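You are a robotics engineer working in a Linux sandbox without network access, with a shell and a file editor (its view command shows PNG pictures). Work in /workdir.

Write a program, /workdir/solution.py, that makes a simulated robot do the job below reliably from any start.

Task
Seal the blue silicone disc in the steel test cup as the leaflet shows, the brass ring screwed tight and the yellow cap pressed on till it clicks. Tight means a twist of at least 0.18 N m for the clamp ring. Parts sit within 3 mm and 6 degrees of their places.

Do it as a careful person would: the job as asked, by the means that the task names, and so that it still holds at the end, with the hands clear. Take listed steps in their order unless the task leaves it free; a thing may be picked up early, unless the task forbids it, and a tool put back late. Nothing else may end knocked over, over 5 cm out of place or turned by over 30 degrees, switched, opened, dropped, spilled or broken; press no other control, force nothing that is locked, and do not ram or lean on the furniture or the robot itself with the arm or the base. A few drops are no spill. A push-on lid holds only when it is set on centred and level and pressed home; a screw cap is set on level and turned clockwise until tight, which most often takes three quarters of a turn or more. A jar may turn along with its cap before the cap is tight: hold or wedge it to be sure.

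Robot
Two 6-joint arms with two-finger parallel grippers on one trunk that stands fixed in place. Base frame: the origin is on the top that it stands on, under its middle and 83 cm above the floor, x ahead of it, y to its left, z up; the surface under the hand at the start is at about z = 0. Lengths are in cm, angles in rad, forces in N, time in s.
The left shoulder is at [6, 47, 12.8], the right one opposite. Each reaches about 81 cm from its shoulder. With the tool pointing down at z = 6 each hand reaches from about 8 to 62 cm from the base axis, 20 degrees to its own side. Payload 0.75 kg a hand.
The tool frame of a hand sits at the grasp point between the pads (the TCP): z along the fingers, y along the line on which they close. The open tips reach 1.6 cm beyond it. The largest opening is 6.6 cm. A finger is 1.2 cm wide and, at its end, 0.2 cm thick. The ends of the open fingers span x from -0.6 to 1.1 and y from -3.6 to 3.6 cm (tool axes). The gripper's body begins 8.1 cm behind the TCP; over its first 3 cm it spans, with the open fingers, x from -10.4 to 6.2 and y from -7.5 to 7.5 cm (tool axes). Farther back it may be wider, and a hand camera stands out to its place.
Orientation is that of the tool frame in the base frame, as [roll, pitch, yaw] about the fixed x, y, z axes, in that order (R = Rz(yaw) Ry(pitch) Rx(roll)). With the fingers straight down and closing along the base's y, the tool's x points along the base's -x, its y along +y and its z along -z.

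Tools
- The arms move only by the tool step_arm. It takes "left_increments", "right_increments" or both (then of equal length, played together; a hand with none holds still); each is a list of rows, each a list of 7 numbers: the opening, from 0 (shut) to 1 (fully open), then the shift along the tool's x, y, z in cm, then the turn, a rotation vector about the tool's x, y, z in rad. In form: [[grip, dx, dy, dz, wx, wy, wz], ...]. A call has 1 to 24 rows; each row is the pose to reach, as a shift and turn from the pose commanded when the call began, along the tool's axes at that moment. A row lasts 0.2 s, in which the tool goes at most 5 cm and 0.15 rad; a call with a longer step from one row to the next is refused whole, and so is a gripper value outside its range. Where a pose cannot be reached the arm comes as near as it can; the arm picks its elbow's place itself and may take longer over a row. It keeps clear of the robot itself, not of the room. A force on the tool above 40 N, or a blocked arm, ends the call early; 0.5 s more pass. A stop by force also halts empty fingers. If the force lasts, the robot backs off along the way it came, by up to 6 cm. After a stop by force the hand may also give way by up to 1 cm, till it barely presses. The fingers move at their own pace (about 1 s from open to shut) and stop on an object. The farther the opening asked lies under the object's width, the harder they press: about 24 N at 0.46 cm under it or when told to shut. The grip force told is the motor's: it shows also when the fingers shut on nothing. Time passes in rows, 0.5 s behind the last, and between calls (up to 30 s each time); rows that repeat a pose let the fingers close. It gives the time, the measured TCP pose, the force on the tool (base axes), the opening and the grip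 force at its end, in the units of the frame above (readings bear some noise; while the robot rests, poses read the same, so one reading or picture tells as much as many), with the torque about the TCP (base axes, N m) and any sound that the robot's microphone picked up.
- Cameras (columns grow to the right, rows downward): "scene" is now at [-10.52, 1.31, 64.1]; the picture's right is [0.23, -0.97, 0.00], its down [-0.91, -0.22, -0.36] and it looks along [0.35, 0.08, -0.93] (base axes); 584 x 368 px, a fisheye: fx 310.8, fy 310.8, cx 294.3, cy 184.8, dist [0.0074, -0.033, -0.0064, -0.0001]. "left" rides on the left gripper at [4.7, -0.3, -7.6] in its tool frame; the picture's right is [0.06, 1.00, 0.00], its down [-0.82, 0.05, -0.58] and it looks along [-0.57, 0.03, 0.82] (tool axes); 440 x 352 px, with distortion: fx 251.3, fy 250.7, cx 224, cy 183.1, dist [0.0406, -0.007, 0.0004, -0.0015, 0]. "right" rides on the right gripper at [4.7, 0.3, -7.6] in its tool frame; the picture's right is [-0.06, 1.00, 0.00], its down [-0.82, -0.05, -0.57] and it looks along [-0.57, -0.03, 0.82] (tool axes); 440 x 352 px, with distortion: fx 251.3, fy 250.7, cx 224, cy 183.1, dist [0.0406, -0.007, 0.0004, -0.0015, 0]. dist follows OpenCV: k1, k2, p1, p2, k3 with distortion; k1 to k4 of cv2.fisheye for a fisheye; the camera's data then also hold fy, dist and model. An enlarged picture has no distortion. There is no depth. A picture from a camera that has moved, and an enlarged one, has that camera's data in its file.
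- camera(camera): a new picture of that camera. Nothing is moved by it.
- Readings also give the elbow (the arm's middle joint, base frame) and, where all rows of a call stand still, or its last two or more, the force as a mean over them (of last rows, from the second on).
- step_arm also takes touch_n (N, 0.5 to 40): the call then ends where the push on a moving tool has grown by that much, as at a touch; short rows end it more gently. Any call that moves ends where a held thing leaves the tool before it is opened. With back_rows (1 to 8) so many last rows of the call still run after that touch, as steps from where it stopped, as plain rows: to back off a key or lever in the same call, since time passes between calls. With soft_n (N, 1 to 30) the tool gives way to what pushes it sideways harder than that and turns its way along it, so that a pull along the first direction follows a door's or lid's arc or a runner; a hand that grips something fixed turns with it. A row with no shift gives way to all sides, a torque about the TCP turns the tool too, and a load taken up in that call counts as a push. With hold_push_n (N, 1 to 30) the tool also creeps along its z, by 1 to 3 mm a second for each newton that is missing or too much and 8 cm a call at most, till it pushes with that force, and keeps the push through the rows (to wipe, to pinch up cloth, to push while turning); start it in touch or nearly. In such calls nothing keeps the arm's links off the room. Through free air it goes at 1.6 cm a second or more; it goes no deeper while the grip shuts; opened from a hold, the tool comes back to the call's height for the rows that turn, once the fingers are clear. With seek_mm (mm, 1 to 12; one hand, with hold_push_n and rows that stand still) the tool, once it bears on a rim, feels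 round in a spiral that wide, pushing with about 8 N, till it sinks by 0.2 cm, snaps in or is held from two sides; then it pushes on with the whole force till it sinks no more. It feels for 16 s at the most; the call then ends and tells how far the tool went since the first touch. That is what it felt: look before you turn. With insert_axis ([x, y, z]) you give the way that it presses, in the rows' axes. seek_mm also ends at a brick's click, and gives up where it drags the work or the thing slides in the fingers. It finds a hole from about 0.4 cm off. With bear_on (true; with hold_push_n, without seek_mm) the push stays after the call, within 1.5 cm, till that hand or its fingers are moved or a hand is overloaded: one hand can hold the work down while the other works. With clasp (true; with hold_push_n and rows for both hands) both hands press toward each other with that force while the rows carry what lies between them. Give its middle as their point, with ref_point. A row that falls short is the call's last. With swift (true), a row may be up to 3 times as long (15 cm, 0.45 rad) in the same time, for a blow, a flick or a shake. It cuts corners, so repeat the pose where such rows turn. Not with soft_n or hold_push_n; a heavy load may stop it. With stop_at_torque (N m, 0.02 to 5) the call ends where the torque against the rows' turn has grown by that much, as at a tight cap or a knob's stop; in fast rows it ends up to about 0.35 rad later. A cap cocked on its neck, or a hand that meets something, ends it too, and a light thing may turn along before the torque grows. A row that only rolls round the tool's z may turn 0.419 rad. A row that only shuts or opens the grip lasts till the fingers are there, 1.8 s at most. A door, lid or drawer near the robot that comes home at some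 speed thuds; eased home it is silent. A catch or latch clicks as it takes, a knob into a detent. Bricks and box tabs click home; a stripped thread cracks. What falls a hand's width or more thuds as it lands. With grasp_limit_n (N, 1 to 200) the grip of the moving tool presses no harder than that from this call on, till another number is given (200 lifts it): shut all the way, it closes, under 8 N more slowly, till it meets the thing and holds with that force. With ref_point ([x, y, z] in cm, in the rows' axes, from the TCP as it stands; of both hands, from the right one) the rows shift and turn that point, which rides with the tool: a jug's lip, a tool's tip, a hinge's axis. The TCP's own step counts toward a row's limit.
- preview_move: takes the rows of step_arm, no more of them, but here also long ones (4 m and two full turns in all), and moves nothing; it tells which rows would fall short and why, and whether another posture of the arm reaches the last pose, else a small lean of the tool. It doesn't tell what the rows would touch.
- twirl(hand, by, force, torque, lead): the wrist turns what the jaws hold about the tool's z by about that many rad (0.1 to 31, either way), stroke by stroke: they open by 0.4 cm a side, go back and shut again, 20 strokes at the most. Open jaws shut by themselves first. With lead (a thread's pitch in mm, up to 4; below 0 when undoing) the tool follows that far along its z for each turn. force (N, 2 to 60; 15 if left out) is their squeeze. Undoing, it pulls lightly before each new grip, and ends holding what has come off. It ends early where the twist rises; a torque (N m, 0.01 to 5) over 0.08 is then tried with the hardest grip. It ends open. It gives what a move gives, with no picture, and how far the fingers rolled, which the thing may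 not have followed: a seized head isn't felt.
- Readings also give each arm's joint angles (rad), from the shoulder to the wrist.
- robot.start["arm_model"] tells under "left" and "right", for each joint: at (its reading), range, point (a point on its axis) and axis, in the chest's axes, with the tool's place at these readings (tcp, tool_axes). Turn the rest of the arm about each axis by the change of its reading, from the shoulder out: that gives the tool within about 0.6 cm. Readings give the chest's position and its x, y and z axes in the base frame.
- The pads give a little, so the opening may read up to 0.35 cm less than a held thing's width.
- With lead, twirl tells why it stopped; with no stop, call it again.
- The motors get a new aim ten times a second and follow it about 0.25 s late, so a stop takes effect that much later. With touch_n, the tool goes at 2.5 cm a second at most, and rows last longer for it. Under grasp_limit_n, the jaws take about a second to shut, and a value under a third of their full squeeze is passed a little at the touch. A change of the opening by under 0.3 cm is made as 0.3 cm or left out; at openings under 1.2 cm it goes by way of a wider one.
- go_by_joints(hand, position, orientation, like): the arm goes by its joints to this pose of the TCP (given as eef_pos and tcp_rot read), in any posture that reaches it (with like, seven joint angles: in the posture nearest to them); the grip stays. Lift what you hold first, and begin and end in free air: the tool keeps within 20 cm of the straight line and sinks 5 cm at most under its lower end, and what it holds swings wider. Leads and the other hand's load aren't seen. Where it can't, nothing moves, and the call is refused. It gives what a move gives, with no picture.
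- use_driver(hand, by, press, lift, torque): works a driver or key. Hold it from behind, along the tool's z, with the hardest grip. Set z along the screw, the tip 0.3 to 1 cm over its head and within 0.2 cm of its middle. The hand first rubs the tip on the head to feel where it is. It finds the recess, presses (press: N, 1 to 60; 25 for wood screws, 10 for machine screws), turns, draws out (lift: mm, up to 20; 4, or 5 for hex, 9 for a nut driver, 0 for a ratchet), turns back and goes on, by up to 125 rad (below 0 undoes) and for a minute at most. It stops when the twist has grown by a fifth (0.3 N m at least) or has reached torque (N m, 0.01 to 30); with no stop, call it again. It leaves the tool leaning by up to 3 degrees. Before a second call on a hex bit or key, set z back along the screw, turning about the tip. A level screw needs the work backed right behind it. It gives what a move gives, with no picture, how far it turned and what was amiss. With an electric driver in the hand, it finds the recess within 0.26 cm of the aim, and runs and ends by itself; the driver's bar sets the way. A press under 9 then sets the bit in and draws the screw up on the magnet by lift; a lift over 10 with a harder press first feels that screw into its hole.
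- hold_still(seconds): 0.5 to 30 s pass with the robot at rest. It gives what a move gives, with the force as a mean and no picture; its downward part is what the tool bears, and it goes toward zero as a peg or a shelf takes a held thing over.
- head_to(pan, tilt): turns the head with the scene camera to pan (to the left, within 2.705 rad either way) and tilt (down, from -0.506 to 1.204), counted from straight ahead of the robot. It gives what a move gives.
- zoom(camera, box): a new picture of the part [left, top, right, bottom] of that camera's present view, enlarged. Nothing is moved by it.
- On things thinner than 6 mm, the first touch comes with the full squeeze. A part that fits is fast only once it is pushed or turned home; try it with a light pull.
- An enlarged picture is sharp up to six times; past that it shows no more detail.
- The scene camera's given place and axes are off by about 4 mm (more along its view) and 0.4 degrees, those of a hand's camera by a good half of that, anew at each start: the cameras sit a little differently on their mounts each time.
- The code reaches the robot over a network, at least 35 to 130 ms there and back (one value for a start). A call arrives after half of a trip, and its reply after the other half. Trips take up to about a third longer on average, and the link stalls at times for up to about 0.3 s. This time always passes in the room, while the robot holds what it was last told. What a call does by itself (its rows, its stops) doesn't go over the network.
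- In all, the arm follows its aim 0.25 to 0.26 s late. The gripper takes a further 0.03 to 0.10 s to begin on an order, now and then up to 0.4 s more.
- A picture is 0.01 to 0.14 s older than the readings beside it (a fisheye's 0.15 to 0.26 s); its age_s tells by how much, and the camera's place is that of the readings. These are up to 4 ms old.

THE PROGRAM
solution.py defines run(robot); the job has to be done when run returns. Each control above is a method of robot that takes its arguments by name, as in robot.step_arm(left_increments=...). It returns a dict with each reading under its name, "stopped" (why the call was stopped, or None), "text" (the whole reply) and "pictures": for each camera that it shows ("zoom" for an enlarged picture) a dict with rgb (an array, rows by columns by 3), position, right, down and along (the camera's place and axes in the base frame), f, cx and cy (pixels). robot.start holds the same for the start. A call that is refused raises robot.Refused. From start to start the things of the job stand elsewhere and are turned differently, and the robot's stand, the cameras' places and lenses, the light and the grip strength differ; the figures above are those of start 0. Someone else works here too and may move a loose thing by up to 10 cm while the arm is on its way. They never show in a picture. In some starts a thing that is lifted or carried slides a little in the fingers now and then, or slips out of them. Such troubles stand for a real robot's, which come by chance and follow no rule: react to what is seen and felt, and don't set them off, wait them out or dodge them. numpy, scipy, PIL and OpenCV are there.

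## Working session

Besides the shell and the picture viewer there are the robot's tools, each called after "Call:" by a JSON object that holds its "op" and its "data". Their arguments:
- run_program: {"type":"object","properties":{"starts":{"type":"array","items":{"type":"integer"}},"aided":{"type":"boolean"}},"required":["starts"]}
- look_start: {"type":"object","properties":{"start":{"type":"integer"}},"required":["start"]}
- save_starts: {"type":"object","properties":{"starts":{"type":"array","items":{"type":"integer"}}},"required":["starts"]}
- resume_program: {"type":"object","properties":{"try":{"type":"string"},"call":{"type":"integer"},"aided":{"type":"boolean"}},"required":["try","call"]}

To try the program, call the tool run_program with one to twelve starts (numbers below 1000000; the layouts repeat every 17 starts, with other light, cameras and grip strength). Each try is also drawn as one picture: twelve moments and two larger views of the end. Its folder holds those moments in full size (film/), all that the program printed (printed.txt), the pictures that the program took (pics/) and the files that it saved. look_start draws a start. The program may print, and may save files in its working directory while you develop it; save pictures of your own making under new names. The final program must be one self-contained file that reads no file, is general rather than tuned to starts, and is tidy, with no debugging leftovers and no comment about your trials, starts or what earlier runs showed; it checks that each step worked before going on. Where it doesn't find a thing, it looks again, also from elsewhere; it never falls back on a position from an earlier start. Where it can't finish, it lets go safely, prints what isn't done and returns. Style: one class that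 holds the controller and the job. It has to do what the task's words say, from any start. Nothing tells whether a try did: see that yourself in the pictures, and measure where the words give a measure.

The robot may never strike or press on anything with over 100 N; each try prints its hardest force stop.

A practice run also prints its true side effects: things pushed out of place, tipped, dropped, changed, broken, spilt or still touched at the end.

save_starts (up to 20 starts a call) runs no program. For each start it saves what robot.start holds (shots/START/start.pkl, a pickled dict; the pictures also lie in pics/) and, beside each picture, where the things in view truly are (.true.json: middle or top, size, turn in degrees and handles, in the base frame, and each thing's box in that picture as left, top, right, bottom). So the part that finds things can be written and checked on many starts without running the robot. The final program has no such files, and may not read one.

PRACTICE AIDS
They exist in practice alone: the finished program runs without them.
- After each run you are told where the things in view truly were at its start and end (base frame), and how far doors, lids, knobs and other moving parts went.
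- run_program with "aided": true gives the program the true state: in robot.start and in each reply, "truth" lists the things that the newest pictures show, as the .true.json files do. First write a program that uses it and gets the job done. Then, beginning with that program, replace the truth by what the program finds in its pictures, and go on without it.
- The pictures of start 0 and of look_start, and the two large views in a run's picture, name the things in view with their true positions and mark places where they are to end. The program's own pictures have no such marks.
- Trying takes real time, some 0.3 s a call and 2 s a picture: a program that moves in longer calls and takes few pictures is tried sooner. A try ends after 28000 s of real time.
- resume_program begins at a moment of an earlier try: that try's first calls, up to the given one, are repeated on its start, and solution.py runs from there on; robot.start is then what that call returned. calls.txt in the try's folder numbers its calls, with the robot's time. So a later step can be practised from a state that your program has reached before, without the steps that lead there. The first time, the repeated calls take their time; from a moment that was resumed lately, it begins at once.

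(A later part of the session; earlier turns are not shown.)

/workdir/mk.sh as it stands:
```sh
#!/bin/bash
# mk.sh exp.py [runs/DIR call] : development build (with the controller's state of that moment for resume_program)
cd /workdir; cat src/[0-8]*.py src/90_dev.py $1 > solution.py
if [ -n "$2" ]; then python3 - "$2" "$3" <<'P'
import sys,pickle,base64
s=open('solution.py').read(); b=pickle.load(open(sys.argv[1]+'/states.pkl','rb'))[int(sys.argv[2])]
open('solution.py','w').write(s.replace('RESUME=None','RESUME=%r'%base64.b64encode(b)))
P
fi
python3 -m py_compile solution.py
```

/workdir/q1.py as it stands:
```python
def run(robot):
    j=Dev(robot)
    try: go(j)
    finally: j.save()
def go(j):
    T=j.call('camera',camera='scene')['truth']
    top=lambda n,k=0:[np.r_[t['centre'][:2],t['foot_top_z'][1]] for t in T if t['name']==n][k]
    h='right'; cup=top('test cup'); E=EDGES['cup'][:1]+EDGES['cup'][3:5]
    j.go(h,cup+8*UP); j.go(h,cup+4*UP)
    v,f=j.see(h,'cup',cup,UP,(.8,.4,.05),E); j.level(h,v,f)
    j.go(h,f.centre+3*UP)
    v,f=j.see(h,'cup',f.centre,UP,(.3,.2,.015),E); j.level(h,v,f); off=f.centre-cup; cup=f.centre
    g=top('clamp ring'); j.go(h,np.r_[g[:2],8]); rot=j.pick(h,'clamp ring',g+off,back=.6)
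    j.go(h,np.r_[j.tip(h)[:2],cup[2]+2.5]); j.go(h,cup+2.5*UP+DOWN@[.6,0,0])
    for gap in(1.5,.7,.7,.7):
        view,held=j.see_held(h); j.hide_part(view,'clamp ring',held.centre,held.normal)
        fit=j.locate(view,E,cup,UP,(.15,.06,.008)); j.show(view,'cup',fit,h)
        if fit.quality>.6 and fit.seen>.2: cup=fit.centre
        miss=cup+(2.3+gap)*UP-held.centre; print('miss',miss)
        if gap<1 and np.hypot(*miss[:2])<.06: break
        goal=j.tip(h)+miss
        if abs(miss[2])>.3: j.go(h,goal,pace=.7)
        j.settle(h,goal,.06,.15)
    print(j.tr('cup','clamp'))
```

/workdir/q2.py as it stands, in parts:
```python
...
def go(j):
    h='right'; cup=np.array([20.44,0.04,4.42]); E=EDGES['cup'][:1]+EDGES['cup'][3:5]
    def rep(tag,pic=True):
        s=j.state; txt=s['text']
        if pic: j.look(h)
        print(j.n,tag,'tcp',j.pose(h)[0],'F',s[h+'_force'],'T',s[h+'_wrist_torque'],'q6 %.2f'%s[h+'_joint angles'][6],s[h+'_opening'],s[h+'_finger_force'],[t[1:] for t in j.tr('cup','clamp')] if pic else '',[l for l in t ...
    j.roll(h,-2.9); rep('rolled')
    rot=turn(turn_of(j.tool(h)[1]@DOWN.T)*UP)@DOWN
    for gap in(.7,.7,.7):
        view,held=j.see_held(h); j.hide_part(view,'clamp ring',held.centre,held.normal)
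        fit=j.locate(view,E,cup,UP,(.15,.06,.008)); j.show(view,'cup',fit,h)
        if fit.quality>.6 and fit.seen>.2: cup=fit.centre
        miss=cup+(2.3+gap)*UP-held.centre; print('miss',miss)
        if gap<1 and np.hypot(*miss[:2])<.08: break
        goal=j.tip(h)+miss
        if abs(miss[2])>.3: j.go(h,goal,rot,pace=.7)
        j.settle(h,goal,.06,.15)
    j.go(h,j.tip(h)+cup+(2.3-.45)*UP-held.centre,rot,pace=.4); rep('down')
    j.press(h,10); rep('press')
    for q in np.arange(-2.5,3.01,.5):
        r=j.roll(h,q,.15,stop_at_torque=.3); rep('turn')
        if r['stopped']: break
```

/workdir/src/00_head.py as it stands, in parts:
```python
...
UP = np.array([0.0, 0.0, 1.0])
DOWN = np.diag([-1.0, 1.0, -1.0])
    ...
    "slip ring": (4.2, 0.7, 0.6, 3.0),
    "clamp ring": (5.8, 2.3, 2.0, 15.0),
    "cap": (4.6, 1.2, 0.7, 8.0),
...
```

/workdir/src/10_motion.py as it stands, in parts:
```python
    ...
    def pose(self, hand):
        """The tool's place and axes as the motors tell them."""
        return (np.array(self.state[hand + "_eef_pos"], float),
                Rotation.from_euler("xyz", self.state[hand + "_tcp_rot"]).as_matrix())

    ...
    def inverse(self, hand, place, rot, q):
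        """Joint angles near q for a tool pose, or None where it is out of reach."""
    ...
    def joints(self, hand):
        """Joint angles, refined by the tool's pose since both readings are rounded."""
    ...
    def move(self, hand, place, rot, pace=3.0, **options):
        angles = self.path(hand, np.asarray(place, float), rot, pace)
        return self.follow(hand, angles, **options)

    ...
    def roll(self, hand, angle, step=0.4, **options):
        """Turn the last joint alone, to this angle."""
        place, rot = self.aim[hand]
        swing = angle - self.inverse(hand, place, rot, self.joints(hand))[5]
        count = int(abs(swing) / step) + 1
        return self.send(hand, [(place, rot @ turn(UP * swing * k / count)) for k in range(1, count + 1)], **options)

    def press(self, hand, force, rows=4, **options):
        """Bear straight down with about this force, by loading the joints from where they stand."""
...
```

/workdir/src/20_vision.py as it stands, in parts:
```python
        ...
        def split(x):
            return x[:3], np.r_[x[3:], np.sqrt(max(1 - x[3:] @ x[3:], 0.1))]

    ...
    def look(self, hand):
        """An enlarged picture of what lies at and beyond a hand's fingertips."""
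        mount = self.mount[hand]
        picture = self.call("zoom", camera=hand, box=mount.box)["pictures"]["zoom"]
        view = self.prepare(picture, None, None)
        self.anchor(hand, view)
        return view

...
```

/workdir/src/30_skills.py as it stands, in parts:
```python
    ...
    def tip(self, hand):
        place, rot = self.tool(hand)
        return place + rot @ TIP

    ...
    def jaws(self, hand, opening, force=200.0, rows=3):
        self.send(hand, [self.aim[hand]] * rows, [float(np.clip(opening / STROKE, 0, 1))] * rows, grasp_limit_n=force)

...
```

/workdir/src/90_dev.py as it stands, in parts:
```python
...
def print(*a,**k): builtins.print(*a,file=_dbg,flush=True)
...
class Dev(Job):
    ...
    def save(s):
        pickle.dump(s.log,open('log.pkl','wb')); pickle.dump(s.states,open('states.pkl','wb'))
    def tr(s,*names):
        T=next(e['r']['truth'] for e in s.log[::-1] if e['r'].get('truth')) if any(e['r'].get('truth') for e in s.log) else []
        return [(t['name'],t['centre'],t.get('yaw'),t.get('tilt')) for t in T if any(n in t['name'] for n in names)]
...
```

Call:
{"op": "resume_program", "data": {"try": "031_start13", "call": 255, "aided": true}}

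```text
start 13: the program ran to its end; ended at 408 s after 39 calls; force stops 0; side effects: vc cup is still touched; picture: runs/034_start13/film.png
truly, at the start (base frame, cm): test cup middle [20.8, 0.0, 2.2], turned 59.0 degrees; desiccant capsule middle [31.0, 20.4, 1.8], turned -94.0 degrees; flat gasket middle [23.5, 21.0, 1.7], turned -94.0 degrees; silicone disc middle [23.0, 13.0, 1.7], turned -94.0 degrees; flat gasket middle [30.4, 12.4, 1.7], turned -94.0 degrees; slip ring middle [23.5, -14.0, 2.0], turned -95.0 degrees; clamp ring middle [28.9, -32.0, 1.2], turned -61.0 degrees; dust cap middle [9.1, -29.7, 0.6], turned -138.0 degrees; parts board middle [26.1, -18.3, 0.9], turned -95.0 degrees; parts board middle [26.2, 16.7, 0.9], turned -94.0 degrees; table sign middle [54.0, 28.0, 5.5], turned -174.0 degrees; sealed pad case middle [32.2, -42.5, 1.6], turned -86.0 degrees; sealed button tin middle [23.5, -42.5, 1.7], turned -97.0 degrees; parts board middle [27.0, -42.5, 0.4], turned -90.0 degrees; leaflet middle [70.4, -8.0, 13.3], turned -103.0 degrees
truly, at the end (base frame, cm): test cup middle [19.7, -0.6, 2.2], turned 94.0 degrees; silicone disc middle [19.7, -0.7, 3.6], turned -58.0 degrees; flat gasket middle [19.7, -0.7, 3.8], turned -61.0 degrees; slip ring middle [19.7, -0.7, 4.2], turned -60.0 degrees; clamp ring middle [19.7, -0.6, 5.2], turned -154.0 degrees; dust cap middle [9.1, -29.7, 0.6], turned -138.0 degrees; parts board middle [26.1, -18.3, 0.9], turned -95.0 degrees; parts board middle [26.2, 16.7, 0.9], turned -94.0 degrees; sixth island drawer middle [8.2, -16.0, -17.1], slid to 0.0 (shut 0.0, open 36.0); rubber strip middle [35.0, 60.0, 1.9], turned 180.0 degrees; parts board middle [35.0, 60.5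, 0.8], turned 180.0 degrees; table sign middle [54.0, 28.0, 5.5], turned -174.0 degrees; sealed button tin middle [23.5, -42.5, 1.7], turned -97.0 degrees; parts board middle [27.0, -42.5, 0.4], turned -90.0 degrees
truly, parts that move: sixth island drawer slides from 0 (shut) to 360 (open) mm: 0 at the start, 0 to 0 on the way, 0 at the end
```

```bash
cd /workdir; d=$(ls -d runs/034*); cat $d/dbg.txt | cut -c1-330
```

```text
257 rolled tcp [20.55 -0.04  7.72] F [0.2, 2.7, -0.8] T [-0.1, -0.03, -0.09] q6 -2.89 5.75 13.1 [([20.8, 0.0, 2.2], 59.0, 0), ([20.6, -0.2, 7.0], 176.0, 1)] []
258 372s clamp ring in tool-TIP [-0.51 -0.03 -2.06] tilt [0.22 1.63] q 0.84 seen 0.78 at [20.57  0.05  8.18]
258 372s cup in tool-TIP [-0.37  0.03  1.7 ] tilt [-0.05 -0.01] q 0.40 seen 0.30 at [20.7   0.12  4.41]
miss [-0.13 -0.01 -0.76]
266 384s clamp ring in tool-TIP [-0.51 -0.03 -2.06] tilt [0.4  0.99] q 0.85 seen 0.78 at [20.4   0.06  7.5 ]
266 384s cup in tool-TIP [-0.31  0.19  1.02] tilt [-0.04 -0.01] q 0.34 seen 0.30 at [20.69  0.12  4.42]
miss [ 0.04 -0.02 -0.08]
268 down tcp [20.5   0.08  6.15] F [-0.5, -2.8, 0.6] T [-0.04, 0.05, 0.06] q6 -2.89 5.75 12.9 [([20.8, 0.0, 2.2], 59.0, 0), ([20.5, -0.1, 5.5], 176.0, 3)] []
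270 press tcp [20.31 -0.65  3.9 ] F [0.0, 3.7, 9.3] T [-0.06, 0.01, -0.01] q6 -2.89 5.37 15.3 [([20.7, -0.3, 2.2], 63.0, 0), ([20.7, -0.3, 5.2], -178.0, 0)] []
272 turn tcp [19.98 -0.82  3.56] F [0.0, -1.4, 7.3] T [0.32, 0.05, 0.23] q6 -2.52 5.36 13.6 [([20.5, -0.6, 2.2], 51.0, 0), ([20.5, -0.6, 5.2], 161.0, 0)] []
274 turn tcp [19.49 -0.73  3.49] F [-0.6, 1.9, 7.3] T [0.31, 0.15, 0.19] q6 -2.01 5.36 13.7 [([20.0, -0.7, 2.3], 22.0, 1), ([20.1, -0.7, 5.3], 133.0, 1)] []
276 turn tcp [19.33 -0.68  3.41] F [-2.2, 2.5, 5.6] T [0.14, -0.12, 0.27] q6 -1.52 5.33 12.8 [([19.8, -0.9, 2.3], -7.0, 2), ([19.8, -0.8, 5.3], 105.0, 2)] []
278 turn tcp [19.39 -0.7   3.3 ] F [-2.3, -0.9, 3.7] T [0.06, -0.19, 0.21] q6 -1.02 5.33 12.8 [([19.7, -1.0, 2.3], -36.0, 2), ([19.7, -0.9, 5.3], 76.0, 2)] []
280 turn tcp [19.49 -0.69  3.2 ] F [-3.0, -2.8, 2.1] T [0.09, -0.18, 0.14] q6 -0.51 5.33 12.9 [([19.6, -1.0, 2.2], -65.0, 0), ([19.7, -1.0, 5.2], 47.0, 0)] []
282 turn tcp [19.74 -0.95  3.03] F [0.3, 2.0, 4.3] T [-0.04, 0.07, 0.25] q6 -0.01 5.28 15.6 [([19.8, -1.2, 2.2], -94.0, 0), ([19.8, -1.2, 5.2], 18.0, 0)] []
284 turn tcp [19.67 -1.14  2.98] F [-1.4, 1.1, 5.0] T [0.02, 0.26, 0.27] q6 0.49 5.3 16.5 [([19.6, -1.4, 2.2], -123.0, 1), ([19.6, -1.4, 5.3], -10.0, 1)] []
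286 turn tcp [19.55 -1.04  3.  ] F [-2.4, -4.7, 2.4] T [0.28, 0.11, 0.24] q6 0.98 5.32 17.0 [([19.4, -1.2, 2.3], -151.0, 2), ([19.4, -1.1, 5.3], -39.0, 2)] []
288 turn tcp [19.38 -0.97  3.  ] F [-2.7, -2.1, 3.0] T [0.35, 0.03, 0.19] q6 1.49 5.32 16.8 [([19.2, -1.0, 2.3], 180.0, 3), ([19.2, -0.8, 5.4], -68.0, 3)] []
290 turn tcp [19.35 -0.82  2.95] F [-1.9, -0.6, 1.9] T [0.39, -0.09, 0.23] q6 1.99 5.32 17.1 [([19.2, -0.7, 2.3], 152.0, 2), ([19.2, -0.6, 5.3], -97.0, 2)] []
292 turn tcp [19.37 -0.82  2.91] F [-1.2, 3.0, 1.7] T [0.09, -0.1, 0.2] q6 2.49 5.32 17.1 [([19.3, -0.5, 2.2], 123.0, 1), ([19.4, -0.5, 5.3], -125.0, 1)] []
294 turn tcp [19.57 -0.91  2.89] F [-0.6, 1.3, 0.4] T [0.13, -0.18, 0.19] q6 2.99 5.3 16.4 [([19.7, -0.6, 2.2], 94.0, 0), ([19.7, -0.6, 5.2], -154.0, 0)] []
```

```bash
cd /workdir; python3 - <<'E'
s=open('q2.py').read()
s=s.replace("    j.roll(h,-2.9); rep('rolled')\n","    j.jaws(h,0,200,3); rep('hard')\n").replace("for gap in(.7,.7,.7)","for gap in(.3,.3,.3)")
s=s.replace("    j.press(h,10); rep('press')","    j.press(h,3); rep('press'); j.roll(h,-2.9); rep('back'); j.press(h,8); rep('press')")
open('q2.py','w').write(s)
E
./mk.sh q2.py runs/031_start13 255
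```

```text
(no output)
```

Call:
{"op": "resume_program", "data": {"try": "031_start13", "call": 255, "aided": true}}

```text
start 13: the program ran to its end; ended at 400 s after 35 calls; force stops 0; side effects: vc ring is still touched; picture: runs/035_start13/film.png
truly, at the start (base frame, cm): test cup middle [20.8, 0.0, 2.2], turned 59.0 degrees; desiccant capsule middle [31.0, 20.4, 1.8], turned -94.0 degrees; flat gasket middle [23.5, 21.0, 1.7], turned -94.0 degrees; silicone disc middle [23.0, 13.0, 1.7], turned -94.0 degrees; flat gasket middle [30.4, 12.4, 1.7], turned -94.0 degrees; slip ring middle [23.5, -14.0, 2.0], turned -95.0 degrees; clamp ring middle [28.9, -32.0, 1.2], turned -61.0 degrees; dust cap middle [9.1, -29.7, 0.6], turned -138.0 degrees; parts board middle [26.1, -18.3, 0.9], turned -95.0 degrees; parts board middle [26.2, 16.7, 0.9], turned -94.0 degrees; table sign middle [54.0, 28.0, 5.5], turned -174.0 degrees; sealed pad case middle [32.2, -42.5, 1.6], turned -86.0 degrees; sealed button tin middle [23.5, -42.5, 1.7], turned -97.0 degrees; parts board middle [27.0, -42.5, 0.4], turned -90.0 degrees; leaflet middle [70.4, -8.0, 13.3], turned -103.0 degrees
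truly, at the end (base frame, cm): test cup middle [20.6, -0.1, 2.2], turned -66.0 degrees; silicone disc middle [20.6, -0.1, 3.6], turned 140.0 degrees; flat gasket middle [20.6, -0.1, 3.8], turned 137.0 degrees; slip ring middle [20.6, -0.1, 4.2], turned 138.0 degrees; clamp ring middle [20.6, -0.1, 5.1], turned -155.0 degrees; dust cap middle [9.1, -29.7, 0.6], turned -138.0 degrees; parts board middle [26.2, 16.7, 0.9], turned -94.0 degrees; parts board middle [26.1, -18.3, 0.9], turned -95.0 degrees; sixth island drawer middle [8.2, -16.0, -17.1], slid to 0.0 (shut 0.0, open 36.0); rubber strip middle [35.0, 60.0, 1.9], turned 180.0 degrees; parts board middle [35.0, 60.5, 0.8], turned 180.0 degrees; table sign middle [54.0, 28.0, 5.5], turned -174.0 degrees; sealed button tin middle [23.5, -42.5, 1.7], turned -97.0 degrees; parts board middle [27.0, -42.5, 0.4], turned -90.0 degrees; sealed pad case middle [32.2, -42.5, 1.6], turned -86.0 degrees
truly, parts that move: sixth island drawer slides from 0 (shut) to 360 (open) mm: 0 at the start, 0 to 0 on the way, 0 at the end
```

```bash
cd /workdir; d=$(ls -d runs/035*); cat $d/dbg.txt | cut -c1-330
```

```text
257 hard tcp [20.53  0.03  7.72] F [0.2, 2.2, -1.4] T [0.13, -0.03, -0.03] q6 1.25 5.72 32.0 [([20.8, 0.0, 2.2], 59.0, 0), ([20.8, 0.0, 7.0], -62.0, 1)] []
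258 371s clamp ring in tool-TIP [-0.52 -0.04 -2.04] tilt [-1.25 -0.62] q 0.72 seen 0.78 at [20.45 -0.01  8.16]
258 371s cup in tool-TIP [-0.48 -0.01  1.7 ] tilt [-0.01  0.01] q 0.94 seen 0.26 at [20.41  0.02  4.42]
miss [-0.04  0.03 -1.15]
260 down tcp [20.56  0.06  5.95] F [-1.3, -3.4, -0.3] T [-0.06, 0.01, 0.01] q6 1.25 5.69 31.6 [([20.8, 0.0, 2.2], 60.0, 0), ([20.8, 0.0, 5.3], -60.0, 0)] []
262 press tcp [20.55  0.07  5.93] F [-0.1, -1.7, 6.1] T [-0.1, -0.01, -0.03] q6 1.25 5.69 31.2 [([20.8, 0.0, 2.2], 60.0, 0), ([20.8, 0.0, 5.2], -60.0, 0)] []
264 back tcp [20.57  0.14  5.91] F [-1.1, -2.9, 5.5] T [0.09, -0.06, -0.2] q6 -2.89 5.69 31.7 [([20.6, 0.0, 2.2], -65.0, 0), ([20.6, 0.0, 5.2], 178.0, 0)] []
266 press tcp [20.57  0.11  5.61] F [0.7, 3.5, 16.5] T [0.06, 0.03, -0.08] q6 -2.89 5.68 30.6 [([20.6, 0.0, 2.2], -65.0, 0), ([20.6, 0.0, 5.2], 178.0, 0)] []
268 turn tcp [20.51  0.02  5.23] F [0.7, -0.9, 13.1] T [0.21, 0.02, 0.08] q6 -2.51 5.66 29.6 [([20.6, 0.0, 2.2], -65.0, 0), ([20.6, 0.0, 5.2], 159.0, 0)] []
270 turn tcp [20.52 -0.01  5.2 ] F [0.2, -1.0, 11.6] T [0.33, 0.0, 0.14] q6 -2.01 5.66 29.4 [([20.6, 0.0, 2.2], -65.0, 0), ([20.6, 0.0, 5.2], 131.0, 0)] []
272 turn tcp [20.54 -0.04  5.17] F [0.0, 1.9, 15.9] T [0.11, -0.07, 0.14] q6 -1.51 5.64 29.8 [([20.6, 0.0, 2.2], -65.0, 0), ([20.6, 0.0, 5.2], 102.0, 0)] []
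274 turn tcp [20.51 -0.07  5.15] F [-0.1, -1.7, 15.7] T [0.07, -0.12, 0.19] q6 -1.01 5.64 29.6 [([20.6, 0.0, 2.2], -65.0, 0), ([20.6, 0.0, 5.2], 74.0, 0)] []
276 turn tcp [20.49 -0.08  5.09] F [-1.1, -3.4, 14.4] T [0.05, -0.13, 0.15] q6 -0.51 5.64 30.1 [([20.6, 0.0, 2.2], -65.0, 0), ([20.6, 0.0, 5.2], 45.0, 0)] []
278 turn tcp [20.46 -0.08  5.05] F [1.3, 1.8, 13.2] T [-0.03, 0.05, 0.17] q6 -0.01 5.64 29.8 [([20.6, -0.1, 2.2], -65.0, 0), ([20.6, -0.1, 5.1], 17.0, 0)] []
280 turn tcp [20.42 -0.06  5.02] F [1.8, 3.9, 11.5] T [-0.02, 0.22, 0.11] q6 0.49 5.64 30.0 [([20.6, -0.1, 2.2], -65.0, 0), ([20.6, -0.1, 5.1], -12.0, 0)] []
282 turn tcp [20.4  -0.04  4.99] F [1.2, 4.2, 12.7] T [0.08, 0.18, 0.12] q6 0.99 5.64 29.9 [([20.6, -0.1, 2.2], -65.0, 0), ([20.6, -0.1, 5.1], -40.0, 0)] []
284 turn tcp [20.41 -0.01  4.97] F [-1.7, -3.4, 10.1] T [0.32, 0.01, 0.09] q6 1.49 5.64 29.3 [([20.6, -0.1, 2.2], -65.0, 0), ([20.6, -0.1, 5.1], -69.0, 0)] []
286 turn tcp [20.4   0.    4.91] F [1.2, 0.4, 12.2] T [-0.03, -0.02, 0.19] q6 1.98 5.64 29.5 [([20.6, -0.1, 2.2], -65.0, 0), ([20.6, -0.1, 5.1], -97.0, 0)] []
288 turn tcp [20.43  0.01  4.88] F [0.0, 1.1, 11.4] T [0.01, 0.01, 0.17] q6 2.49 5.64 29.3 [([20.6, -0.1, 2.2], -65.0, 0), ([20.6, -0.1, 5.1], -126.0, 0)] []
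290 turn tcp [20.46 -0.02  4.88] F [-0.2, -2.7, 10.5] T [0.18, -0.05, 0.19] q6 2.98 5.64 29.2 [([20.6, -0.1, 2.2], -66.0, 0), ([20.6, -0.1, 5.1], -155.0, 0)] []
```

```bash
cd /workdir; cat > q3.py <<'E'
def run(robot):
    j=Dev(robot)
    try: go(j)
    finally: j.save()
def go(j):
    h='right'
    def rep(tag,pic=True):
        s=j.state; txt=s['text']
        lag=j.inverse(h,*j.aim[h],j.joints(h))[5]-j.joints(h)[5]
        if pic: j.look(h)
        print(j.n,tag,'tcp',j.pose(h)[0],'Fz',s[h+'_force'][2],'Tz',s[h+'_wrist_torque'][2],'lag %.0f'%(lag*1e3),'q6 %.2f'%s[h+'_joint angles'][6],s[h+'_opening'],[t[1:] for t in j.tr('cup','clamp')] if pic else '',[l for l in txt.split('\n') if 'sound' in l or 'hear' in l])
    top=np.array([20.56,0.06,5.93])
    for k in range(4):
        j.press(h,0); j.jaws(h,6.6,200,1); rep('open',False)
        R=j.pose(h)[1]; j.move(h,top-[0,0,.15*(k+1)],R,pace=.5); j.roll(h,-2.9); rep('back')
        j.jaws(h,0,200,1); j.press(h,8); rep('press',False)
        for q in np.arange(-2.5,3.01,.5):
            r=j.roll(h,q,.15); rep('turn',q%1.5==0)
            if r['stopped']: break
E
./mk.sh q3.py runs/035_start13 289
```

```text
(no output)
```

Call:
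{"op": "resume_program", "data": {"try": "035_start13", "call": 289, "aided": true}}

```text
start 13: the program ran to its end; ended at 518 s after 92 calls; force stops 0; side effects: none; picture: runs/036_start13/film.png
truly, at the start (base frame, cm): test cup middle [20.8, 0.0, 2.2], turned 59.0 degrees; desiccant capsule middle [31.0, 20.4, 1.8], turned -94.0 degrees; flat gasket middle [23.5, 21.0, 1.7], turned -94.0 degrees; silicone disc middle [23.0, 13.0, 1.7], turned -94.0 degrees; flat gasket middle [30.4, 12.4, 1.7], turned -94.0 degrees; slip ring middle [23.5, -14.0, 2.0], turned -95.0 degrees; clamp ring middle [28.9, -32.0, 1.2], turned -61.0 degrees; dust cap middle [9.1, -29.7, 0.6], turned -138.0 degrees; parts board middle [26.1, -18.3, 0.9], turned -95.0 degrees; parts board middle [26.2, 16.7, 0.9], turned -94.0 degrees; table sign middle [54.0, 28.0, 5.5], turned -174.0 degrees; sealed pad case middle [32.2, -42.5, 1.6], turned -86.0 degrees; sealed button tin middle [23.5, -42.5, 1.7], turned -97.0 degrees; parts board middle [27.0, -42.5, 0.4], turned -90.0 degrees; leaflet middle [70.4, -8.0, 13.3], turned -103.0 degrees
truly, at the end (base frame, cm): test cup middle [15.8, 4.8, 2.2], turned -27.0 degrees; silicone disc middle [15.8, 4.8, 3.6], turned 180.0 degrees; clamp ring middle [15.8, 4.8, 4.7], turned -68.0 degrees; dust cap middle [9.1, -29.7, 0.6], turned -138.0 degrees; parts board middle [26.1, -18.3, 0.9], turned -95.0 degrees; parts board middle [26.2, 16.7, 0.9], turned -94.0 degrees; sixth island drawer middle [8.2, -16.0, -17.1], slid to 0.0 (shut 0.0, open 36.0); rubber strip middle [35.0, 60.0, 1.9], turned 180.0 degrees; parts board middle [35.0, 60.5, 0.8], turned 180.0 degrees; table sign middle [54.0,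 28.0, 5.5], turned -174.0 degrees; sealed button tin middle [23.5, -42.5, 1.7], turned -97.0 degrees; parts board middle [27.0, -42.5, 0.4], turned -90.0 degrees; sealed pad case middle [32.2, -42.5, 1.6], turned -86.0 degrees
truly, parts that move: sixth island drawer slides from 0 (shut) to 360 (open) mm: 0 at the start, 0 to 0 on the way, 0 at the end
```

```bash
cd /workdir; d=$(ls -d runs/036*); cat $d/dbg.txt | sed 's/ \[\]$//' | cut -c1-200
```

```text
291 open tcp [20.46  0.03  4.95] Fz -1.1 Tz -0.03 lag 1 q6 2.99 6.6 
294 back tcp [20.57  0.04  5.49] Fz -1.7 Tz -0.06 lag -15 q6 -2.88 6.6 [([20.6, -0.1, 2.2], -66.0, 0), ([20.6, -0.1, 5.1], -155.0, 0)]
296 press tcp [20.52  0.    5.44] Fz 17.5 Tz 0.01 lag 4 q6 -2.90 5.66 
297 turn tcp [20.55 -0.04  5.41] Fz 16.7 Tz 0.12 lag 13 q6 -2.51 5.64 
298 turn tcp [20.56 -0.11  5.31] Fz 18.5 Tz 0.1 lag 11 q6 -2.01 5.66 
300 turn tcp [20.55 -0.16  5.25] Fz 16.0 Tz 0.14 lag 13 q6 -1.51 5.66 [([20.5, -0.2, 2.2], -66.0, 0), ([20.5, -0.2, 5.0], 126.0, 0)]
301 turn tcp [20.52 -0.21  5.18] Fz 18.3 Tz 0.17 lag 10 q6 -1.01 5.66 
302 turn tcp [20.46 -0.26  5.09] Fz 15.8 Tz 0.19 lag 16 q6 -0.52 5.64 
304 turn tcp [20.4  -0.24  5.02] Fz 15.7 Tz 0.18 lag 9 q6 -0.01 5.64 [([20.5, -0.2, 2.2], -66.0, 0), ([20.5, -0.2, 5.0], 40.0, 0)]
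305 turn tcp [20.36 -0.2   4.96] Fz 15.9 Tz 0.13 lag 8 q6 0.49 5.64 
306 turn tcp [20.34 -0.15  4.91] Fz 13.5 Tz 0.13 lag 9 q6 0.99 5.64 
308 turn tcp [20.32 -0.1   4.88] Fz 14.9 Tz 0.12 lag 11 q6 1.49 5.64 [([20.5, -0.2, 2.2], -66.0, 0), ([20.5, -0.2, 4.9], -46.0, 0)]
309 turn tcp [20.34 -0.06  4.85] Fz 12.5 Tz 0.15 lag 10 q6 1.99 5.64 
310 turn tcp [20.39 -0.04  4.8 ] Fz 12.2 Tz 0.12 lag 12 q6 2.49 5.64 
312 turn tcp [20.44 -0.06  4.73] Fz 11.9 Tz 0.18 lag 15 q6 2.98 5.64 [([20.5, -0.2, 2.2], -67.0, 0), ([20.5, -0.2, 4.9], -132.0, 0)]
314 open tcp [20.43 -0.11  4.74] Fz -1.0 Tz 0.02 lag 1 q6 2.99 6.6 
317 back tcp [20.54  0.14  5.65] Fz -0.5 Tz -0.1 lag -13 q6 -2.89 6.6 [([20.5, -0.2, 2.2], -67.0, 0), ([20.5, -0.2, 4.9], -132.0, 0)]
319 press tcp [20.56  0.15  5.59] Fz 18.8 Tz 0.04 lag 4 q6 -2.90 5.68 
320 turn tcp [20.66  0.05  5.38] Fz 15.4 Tz 0.12 lag 12 q6 -2.51 5.66 
321 turn tcp [20.73 -0.09  5.28] Fz 16.6 Tz 0.18 lag 12 q6 -2.01 5.66 
323 turn tcp [20.71 -0.26  5.2 ] Fz 17.6 Tz 0.15 lag 9 q6 -1.51 5.66 [([20.5, -0.2, 2.2], -67.0, 0), ([20.5, -0.2, 4.8], 149.0, 0)]
324 turn tcp [20.61 -0.38  5.15] Fz 15.8 Tz 0.18 lag 11 q6 -1.01 5.66 
325 turn tcp [20.47 -0.4   5.03] Fz 17.9 Tz 0.16 lag 10 q6 -0.51 5.66 
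327 turn tcp [20.31 -0.4   4.92] Fz 14.7 Tz 0.18 lag 10 q6 -0.01 5.64 [([20.5, -0.2, 2.2], -67.0, 0), ([20.5, -0.2, 4.8], 64.0, 0)]
328 turn tcp [20.2  -0.32  4.83] Fz 15.4 Tz 0.2 lag 11 q6 0.49 5.64 
329 turn tcp [20.14 -0.19  4.75] Fz 9.7 Tz 0.16 lag 17 q6 0.98 5.64 
331 turn tcp [20.13 -0.06  4.72] Fz 10.2 Tz 0.16 lag 17 q6 1.48 5.66 [([20.5, -0.2, 2.2], -67.0, 0), ([20.5, -0.2, 4.7], -22.0, 0)]
332 turn tcp [20.2  -0.02  4.68] Fz 10.8 Tz 0.16 lag 14 q6 1.99 5.64 
333 turn tcp [20.29 -0.    4.61] Fz 9.1 Tz 0.16 lag 15 q6 2.48 5.64 
335 turn tcp [20.42 -0.09  4.54] Fz 12.1 Tz 0.17 lag 14 q6 2.99 5.64 [([20.5, -0.4, 2.2], -71.0, 0), ([20.5, -0.4, 4.7], -108.0, 0)]
337 open tcp [20.39 -0.11  4.67] Fz -1.6 Tz -0.04 lag 0 q6 2.99 6.6 
340 back tcp [21.17  0.13  5.71] Fz 1.2 Tz -0.13 lag -16 q6 -2.88 6.57 [([16.5, 4.9, 2.2], -19.0, 0), ([16.5, 4.9, 4.7], -56.0, 0)]
342 press tcp [20.53 -0.46  3.74] Fz 2.5 Tz -0.02 lag 3 q6 -2.90 0.0 
343 turn tcp [20.53 -0.61  3.5 ] Fz 2.2 Tz 0.12 lag 8 q6 -2.51 0.0 
344 turn tcp [20.5  -0.66  3.45] Fz 0.6 Tz 0.08 lag 7 q6 -2.01 0.0 
346 turn tcp [20.51 -0.63  3.36] Fz 2.2 Tz 0.14 lag 17 q6 -1.52 0.0 [([16.5, 4.9, 2.2], -19.0, 0), ([16.5, 4.9, 4.7], -56.0, 0)]
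347 turn tcp [20.5  -0.7   3.33] Fz 1.5 Tz 0.15 lag 14 q6 -1.01 0.0 
348 turn tcp [20.53 -0.68  3.31] Fz 1.1 Tz 0.09 lag 8 q6 -0.51 0.0 
350 turn tcp [20.48 -0.71  3.3 ] Fz 0.0 Tz 0.09 lag 10 q6 -0.01 0.0 [([16.5, 4.9, 2.2], -19.0, 0), ([16.5, 4.9, 4.7], -56.0, 0)]
351 turn tcp [20.46 -0.75  3.33] Fz 0.8 Tz 0.12 lag 13 q6 0.49 0.0 
352 turn tcp [20.53 -0.63  3.3 ] Fz 1.7 Tz 0.09 lag 7 q6 0.99 0.0 
354 turn tcp [20.46 -0.63  3.28] Fz 0.8 Tz 0.09 lag 11 q6 1.49 0.0 [([16.5, 4.9, 2.2], -19.0, 0), ([16.5, 4.9, 4.7], -56.0, 0)]
355 turn tcp [20.49 -0.62  3.25] Fz 1.0 Tz 0.09 lag 10 q6 1.99 0.0 
356 turn tcp [20.46 -0.64  3.24] Fz 1.8 Tz 0.12 lag 12 q6 2.49 0.0 
358 turn tcp [20.49 -0.73  3.17] Fz 0.4 Tz 0.14 lag 10 q6 2.99 0.0 [([16.5, 4.9, 2.2], -19.0, 0), ([16.5, 4.9, 4.7], -56.0, 0)]
360 open tcp [20.52 -0.64  3.34] Fz -0.6 Tz -0.02 lag 2 q6 2.99 6.57 
363 back tcp [20.74  0.05  5.56] Fz -1.6 Tz -0.08 lag -8 q6 -2.89 6.57 [([15.8, 4.8, 2.2], -27.0, 0), ([15.8, 4.8, 4.7], -68.0, 0)]
365 press tcp [20.55 -0.5   3.7 ] Fz 2.7 Tz -0.02 lag 5 q6 -2.90 0.0 
366 turn tcp [20.5  -0.6   3.46] Fz 1.2 Tz 0.09 lag 10 q6 -2.51 0.0 
367 turn tcp [20.56 -0.62  3.45] Fz 1.9 Tz 0.09 lag 9 q6 -2.01 0.0 
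369 turn tcp [20.53 -0.68  3.32] Fz 1.0 Tz 0.11 lag 8 q6 -1.51 0.0 [([15.8, 4.8, 2.2], -27.0, 0), ([15.8, 4.8, 4.7], -68.0, 0)]
370 turn tcp [20.48 -0.75  3.32] Fz -0.2 Tz 0.12 lag 11 q6 -1.01 0.0 
371 turn tcp [20.49 -0.73  3.31] Fz 1.9 Tz 0.12 lag 10 q6 -0.51 0.0 
373 turn tcp [20.5  -0.72  3.3 ] Fz 1.1 Tz 0.14 lag 12 q6 -0.01 0.0 [([15.8, 4.8, 2.2], -27.0, 0), ([15.8, 4.8, 4.7], -68.0, 0)]
374 turn tcp [20.52 -0.69  3.2 ] Fz 1.2 Tz 0.06 lag 9 q6 0.49 0.0 
375 turn tcp [20.45 -0.74  3.21] Fz -0.2 Tz 0.14 lag 10 q6 0.99 0.0 
377 turn tcp [20.45 -0.82  3.21] Fz -0.2 Tz 0.09 lag 13 q6 1.49 0.0 [([15.8, 4.8, 2.2], -27.0, 0), ([15.8, 4.8, 4.7], -68.0, 0)]
378 turn tcp [20.46 -0.76  3.2 ] Fz 0.1 Tz 0.11 lag 12 q6 1.99 0.0 
379 turn tcp [20.5  -0.71  3.19] Fz 0.2 Tz 0.09 lag 13 q6 2.49 0.0 
381 turn tcp [20.46 -0.77  3.2 ] Fz 0.3 Tz 0.12 lag 10 q6 2.99 0.0 [([15.8, 4.8, 2.2], -27.0, 0), ([15.8, 4.8, 4.7], -68.0, 0)]
```

```bash
cd /workdir
sed -i 's/"clamp ring": (5.8, 2.3, 2.0, 15.0)/"clamp ring": (3.9, 2.3, 0.68, 200.0)/' src/00_head.py
python3 - <<'E'
s=open('q1.py').read()
s=s.replace("back=.6","back=.4").replace("cup[2]+2.5]); j.go(h,cup+2.5*UP+DOWN@[.6,0,0])","cup[2]+3.5]); j.go(h,cup+3.5*UP+DOWN@[.4,0,0])").replace("(1.5,.7,.7,.7)","(1.0,.4,.4,.4)").replace("gap<1 and","gap<.9 and")
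s+='''
    def rep(tag,pic=True):
        s=j.state; txt=s['text']
        lag=j.inverse(h,*j.aim[h],j.joints(h))[5]-j.joints(h)[5]
        if pic: j.look(h)
        print(j.n,tag,'tcp',j.pose(h)[0],'Fz',s[h+'_force'][2],'Tz',s[h+'_wrist_torque'][2],'lag %.0f'%(lag*1e3),'q6 %.2f'%s[h+'_joint angles'][6],s[h+'_opening'],[t[1:] for t in j.tr('cup','clamp')] if pic else '',[l for l in txt.split('\\n') if 'sound' in l or 'hear' in l])
    j.go(h,j.tip(h)+cup+(2.3-.45)*UP-held.centre,pace=.4); rep('down'); j.press(h,4); rep('press')
    top=j.pose(h)[0]
    for k in range(6):
        j.press(h,0); j.jaws(h,5.8,200,1); rep('open',False)
        R=j.pose(h)[1]; z=j.pose(h)[0][2]; j.move(h,np.r_[top[:2],z+.5],R,pace=.5); j.roll(h,-2.9); rep('back')
        R=j.pose(h)[1]; j.move(h,np.r_[top[:2],z+.1],R,pace=.5)
        j.jaws(h,0,200,1); j.press(h,8); rep('press',False)
        for q in np.arange(-2.,3.01,1.):
            r=j.roll(h,q,.2); rep('turn',q%3==0)
            if r['stopped']: break
'''
open('q1.py','w').write(s)
E
./mk.sh q1.py runs/028_start13 229
```

```text
(no output)
```

Call:
{"op": "resume_program", "data": {"try": "028_start13", "call": 229, "aided": true}}

```text
start 13: the program ran to its end; ended at 506 s after 122 calls; force stops 0; side effects: vc ring is still touched; picture: runs/037_start13/film.png
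truly, at the start (base frame, cm): test cup middle [20.8, 0.0, 2.2], turned 59.0 degrees; desiccant capsule middle [31.0, 20.4, 1.8], turned -94.0 degrees; flat gasket middle [23.5, 21.0, 1.7], turned -94.0 degrees; silicone disc middle [23.0, 13.0, 1.7], turned -94.0 degrees; flat gasket middle [30.4, 12.4, 1.7], turned -94.0 degrees; slip ring middle [23.5, -14.0, 2.0], turned -95.0 degrees; clamp ring middle [28.9, -32.0, 1.2], turned -61.0 degrees; dust cap middle [9.1, -29.7, 0.6], turned -138.0 degrees; parts board middle [26.1, -18.3, 0.9], turned -95.0 degrees; parts board middle [26.2, 16.7, 0.9], turned -94.0 degrees; table sign middle [54.0, 28.0, 5.5], turned -174.0 degrees; sealed pad case middle [32.2, -42.5, 1.6], turned -86.0 degrees; sealed button tin middle [23.5, -42.5, 1.7], turned -97.0 degrees; parts board middle [27.0, -42.5, 0.4], turned -90.0 degrees; leaflet middle [70.4, -8.0, 13.3], turned -103.0 degrees
truly, at the end (base frame, cm): test cup middle [21.9, 0.2, 2.2], turned -3.0 degrees; silicone disc middle [22.0, 0.2, 3.6], turned -155.0 degrees; flat gasket middle [22.0, 0.2, 3.8], turned -158.0 degrees; slip ring middle [22.0, 0.1, 4.2], turned -156.0 degrees; clamp ring middle [21.9, 0.2, 4.6], turned -131.0 degrees; dust cap middle [9.1, -29.7, 0.6], turned -138.0 degrees; parts board middle [26.2, 16.7, 0.9], turned -94.0 degrees; parts board middle [26.1, -18.3, 0.9], turned -95.0 degrees; sixth island drawer middle [8.2, -16.0, -17.1], slid to 0.0 (shut 0.0, open 36.0); rubber strip middle [35.0, 60.0, 1.9], turned 180.0 degrees; parts board middle [35.0, 60.5, 0.8], turned 180.0 degrees; table sign middle [54.0, 28.0, 5.5], turned -174.0 degrees; sealed button tin middle [23.5, -42.5, 1.7], turned -97.0 degrees; parts board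 middle [27.0, -42.5, 0.4], turned -90.0 degrees; sealed pad case middle [32.2, -42.5, 1.6], turned -86.0 degrees
truly, parts that move: sixth island drawer slides from 0 (shut) to 360 (open) mm: 0 at the start, 0 to 0 on the way, 0 at the end; seventh island drawer slides from 0 (shut) to 360 (open) mm: 0 at the start, 0 to 0 on the way, 0 at the end
```

```bash
cd /workdir; d=$(ls -d runs/037*); cat $d/dbg.txt | sed 's/ \[\]$//; s/in tool-TIP//' | tail -n +6 | cut -c1-200
```

```text
243 348s clamp ring  [-0.32 -0.03 -0.69] tilt [-0.84 -0.12] q 0.89 seen 0.95 at [ 28.51 -31.99   2.28]
  shut 3.82 32.9
246 353s clamp ring  [-0.33 -0.01 -0.69] tilt [ 0.02 -0.23] q 0.92 seen 0.82 at [ 28.31 -32.08   2.53]
248 355s clamp ring  [-0.33 -0.01 -0.69] tilt [-0.67 -0.5 ] q 0.81 seen 0.81 at [ 28.48 -32.01   5.53]
251 362s clamp ring  [-0.33 -0.01 -0.69] tilt [-0.73 -0.07] q 0.74 seen 0.82 at [20.82 -0.04  8.7 ]
251 362s cup  [0.09 0.13 3.57] tilt [ 0.07 -0.04] q 0.88 seen 0.56 at [20.42  0.07  4.44]
miss [-0.4   0.11 -0.96]
253 364s clamp ring  [-0.33 -0.01 -0.69] tilt [-0.76 -0.52] q 0.85 seen 0.81 at [20.38  0.09  7.72]
253 364s cup  [-0.35 -0.05  2.59] tilt [-0.  0.] q 0.62 seen 0.30 at [20.42  0.05  4.44]
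miss [ 0.04 -0.04 -0.58]
[('test cup', [20.8, 0.0, 2.2], 59.0, 0), ('clamp ring', [20.8, 0.1, 6.5], -62.0, 1)]
255 down tcp [20.68  0.08  7.32] Fz 0.5 Tz 0.01 lag -1 q6 1.26 3.82 [([20.8, 0.0, 2.2], 59.0, 0), ([20.8, 0.0, 5.2], -62.0, 0)]
257 press tcp [20.68  0.08  7.31] Fz 11.1 Tz 0.01 lag 3 q6 1.26 3.82 [([20.8, 0.0, 2.2], 59.0, 0), ([20.8, 0.0, 5.2], -62.0, 0)]
259 open tcp [20.68  0.09  7.31] Fz 1.3 Tz -0.03 lag 3 q6 1.26 5.82 
262 back tcp [20.72  0.19  7.81] Fz -1.3 Tz -0.11 lag -6 q6 -2.89 5.82 [([20.8, 0.0, 2.2], 59.0, 0), ([20.8, 0.0, 5.2], -62.0, 0)]
265 press tcp [20.74  0.24  7.49] Fz 18.9 Tz 0.11 lag 2 q6 -2.90 3.81 
266 turn tcp [20.81  0.11  7.28] Fz 16.7 Tz 0.14 lag 12 q6 -2.01 3.78 
267 turn tcp [20.78 -0.01  7.19] Fz 19.6 Tz 0.12 lag 12 q6 -1.01 3.78 
269 turn tcp [20.63 -0.06  7.13] Fz 17.5 Tz 0.17 lag 10 q6 -0.01 3.78 [([20.8, 0.1, 2.2], 59.0, 0), ([20.8, 0.1, 5.1], 132.0, 0)]
270 turn tcp [20.51  0.05  7.11] Fz 18.4 Tz 0.17 lag 14 q6 0.99 3.78 
271 turn tcp [20.51  0.2   7.1 ] Fz 14.1 Tz 0.14 lag 16 q6 1.98 3.78 
273 turn tcp [20.68  0.24  7.05] Fz 15.8 Tz 0.14 lag 14 q6 2.99 3.78 [([20.8, 0.0, 2.2], 59.0, 0), ([20.8, 0.0, 5.0], -40.0, 0)]
275 open tcp [20.68  0.21  7.07] Fz -1.2 Tz -0.1 lag 0 q6 2.99 5.79 
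278 back tcp [20.61  0.07  7.27] Fz -1.6 Tz -0.07 lag -3 q6 -2.90 5.79 [([20.8, 0.0, 2.2], 59.0, 0), ([20.8, 0.0, 5.1], -40.0, 0)]
281 press tcp [20.66  0.09  7.06] Fz 18.6 Tz 0.02 lag 3 q6 -2.90 3.8 
282 turn tcp [20.66  0.09  7.03] Fz 15.7 Tz 0.13 lag 6 q6 -2.00 3.78 
283 turn tcp [20.66  0.07  7.01] Fz 16.7 Tz 0.14 lag 11 q6 -1.01 3.78 
285 turn tcp [20.65  0.06  6.98] Fz 14.5 Tz 0.14 lag 14 q6 -0.01 3.78 [([20.8, 0.0, 2.2], 59.0, 0), ([20.8, 0.0, 5.0], 153.0, 0)]
286 turn tcp [20.64  0.06  6.96] Fz 15.6 Tz 0.16 lag 16 q6 0.98 3.78 
287 turn tcp [20.62  0.07  6.89] Fz 15.3 Tz 0.07 lag 15 q6 1.98 3.78 
289 turn tcp [20.61  0.06  6.85] Fz 16.8 Tz 0.12 lag 15 q6 2.98 3.78 [([20.7, 0.0, 2.2], 58.0, 0), ([20.7, 0.0, 4.9], -19.0, 0)]
291 open tcp [20.59  0.02  6.88] Fz -1.5 Tz -0.11 lag -5 q6 2.99 5.79 
294 back tcp [20.71 -0.02  7.23] Fz -3.3 Tz -0.06 lag -10 q6 -2.89 5.79 [([20.7, 0.0, 2.2], 58.0, 0), ([20.7, 0.0, 4.9], -19.0, 0)]
297 press tcp [20.66  0.09  6.91] Fz 18.2 Tz 0.09 lag 6 q6 -2.89 3.8 
298 turn tcp [20.68  0.08  6.87] Fz 17.5 Tz 0.1 lag 11 q6 -2.01 3.78 
299 turn tcp [20.67  0.01  6.82] Fz 17.0 Tz 0.12 lag 14 q6 -1.01 3.78 
301 turn tcp [20.62 -0.01  6.77] Fz 16.7 Tz 0.15 lag 13 q6 -0.01 3.78 [([20.7, 0.0, 2.2], 58.0, 0), ([20.7, 0.0, 4.8], 176.0, 0)]
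302 turn tcp [20.55  0.04  6.78] Fz 17.2 Tz 0.15 lag 12 q6 0.99 3.78 
303 turn tcp [20.58  0.08  6.75] Fz 14.0 Tz 0.15 lag 15 q6 1.98 3.78 
305 turn tcp [20.6   0.07  6.67] Fz 15.5 Tz 0.14 lag 15 q6 2.98 3.78 [([20.7, 0.0, 2.2], 57.0, 0), ([20.7, 0.0, 4.7], 4.0, 0)]
307 open tcp [20.24  0.21  6.71] Fz 1.7 Tz -0.11 lag 2 q6 2.99 5.77 
310 back tcp [20.61 -0.02  7.  ] Fz -1.4 Tz -0.1 lag -10 q6 -2.89 5.79 [([20.7, 0.0, 2.2], 57.0, 0), ([20.7, 0.0, 4.7], 4.0, 0)]
313 press tcp [20.63  0.06  6.72] Fz 20.6 Tz 0.03 lag 4 q6 -2.89 3.78 
314 turn tcp [20.65  0.06  6.7 ] Fz 18.2 Tz 0.13 lag 13 q6 -2.01 3.78 
315 turn tcp [19.9   0.3   6.66] Fz 18.9 Tz 0.39 lag 16 q6 -1.02 3.78 
317 turn tcp [20.23 -0.01  6.63] Fz 16.7 Tz 0.38 lag 28 q6 -0.03 3.78 [([20.3, 0.0, 2.2], -34.0, 0), ([20.3, 0.0, 4.6], -160.0, 0)]
318 turn tcp [18.93  0.17  6.69] Fz 19.9 Tz 0.36 lag 14 q6 0.99 3.78 
319 turn tcp [18.86  0.64  6.69] Fz 16.4 Tz 0.38 lag 22 q6 1.98 3.78 
321 turn tcp [19.63  0.46  6.63] Fz 17.8 Tz 0.35 lag 19 q6 2.98 3.78 [([19.7, 0.4, 2.2], 155.0, 0), ([19.7, 0.4, 4.6], 28.0, 0)]
323 open tcp [19.61  0.48  6.66] Fz -0.9 Tz -0.05 lag 1 q6 2.98 5.79 
326 back tcp [20.54  0.12  7.02] Fz -1.6 Tz -0.11 lag -8 q6 -2.89 5.79 [([19.7, 0.3, 2.2], 157.0, 0), ([19.7, 0.3, 4.6], 30.0, 0)]
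329 press tcp [20.46  0.04  6.65] Fz 19.0 Tz 0.02 lag 4 q6 -2.89 3.78 
330 turn tcp [18.98  0.4   6.67] Fz 20.3 Tz 0.35 lag 16 q6 -2.02 3.78 
331 turn tcp [19.02  0.68  6.68] Fz 17.7 Tz 0.26 lag 21 q6 -1.02 3.78 
333 turn tcp [20.09  0.15  6.63] Fz 20.0 Tz 0.39 lag 21 q6 -0.02 3.78 [([20.3, 0.4, 2.2], -8.0, 0), ([20.3, 0.4, 4.6], -135.0, 0)]
334 turn tcp [18.92  0.27  6.65] Fz 18.8 Tz 0.42 lag 22 q6 0.98 3.78 
335 turn tcp [18.89  0.64  6.65] Fz 17.3 Tz 0.4 lag 23 q6 1.98 3.78 
337 turn tcp [19.61  0.36  6.64] Fz 17.9 Tz 0.37 lag 23 q6 2.98 3.78 [([19.7, 0.0, 2.2], -179.0, 0), ([19.7, 0.0, 4.6], 54.0, 0)]
339 open tcp [19.6   0.32  6.67] Fz 0.1 Tz -0.06 lag -1 q6 2.98 5.79 
342 back tcp [20.64  0.1   7.13] Fz -1.4 Tz -0.12 lag -3 q6 -2.90 5.79 [([19.7, -0.1, 2.2], -177.0, 0), ([19.7, -0.1, 4.6], 56.0, 0)]
345 press tcp [20.64  0.07  6.67] Fz 18.5 Tz -0.03 lag 3 q6 -2.90 3.65 
346 turn tcp [19.43  0.23  6.7 ] Fz 19.9 Tz 0.29 lag 15 q6 -2.01 3.61 
347 turn tcp [19.39  0.35  6.7 ] Fz 17.0 Tz 0.29 lag 14 q6 -1.01 3.59 
349 turn tcp [20.22  0.03  6.64] Fz 16.8 Tz 0.36 lag 20 q6 -0.02 3.58 [([20.5, 0.8, 2.2], 23.0, 0), ([20.5, 0.8, 4.6], -105.0, 0)]
350 turn tcp [19.41  0.11  6.65] Fz 17.1 Tz 0.35 lag 21 q6 0.98 3.55 
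351 STOPPED stopped in row 3 (right hand): the held thing left the tool; the commanded pose is now the measured one
351 turn tcp [19.48  0.13  6.65] Fz 1.0 Tz -0.11 lag 3 q6 1.40 0.0 
```

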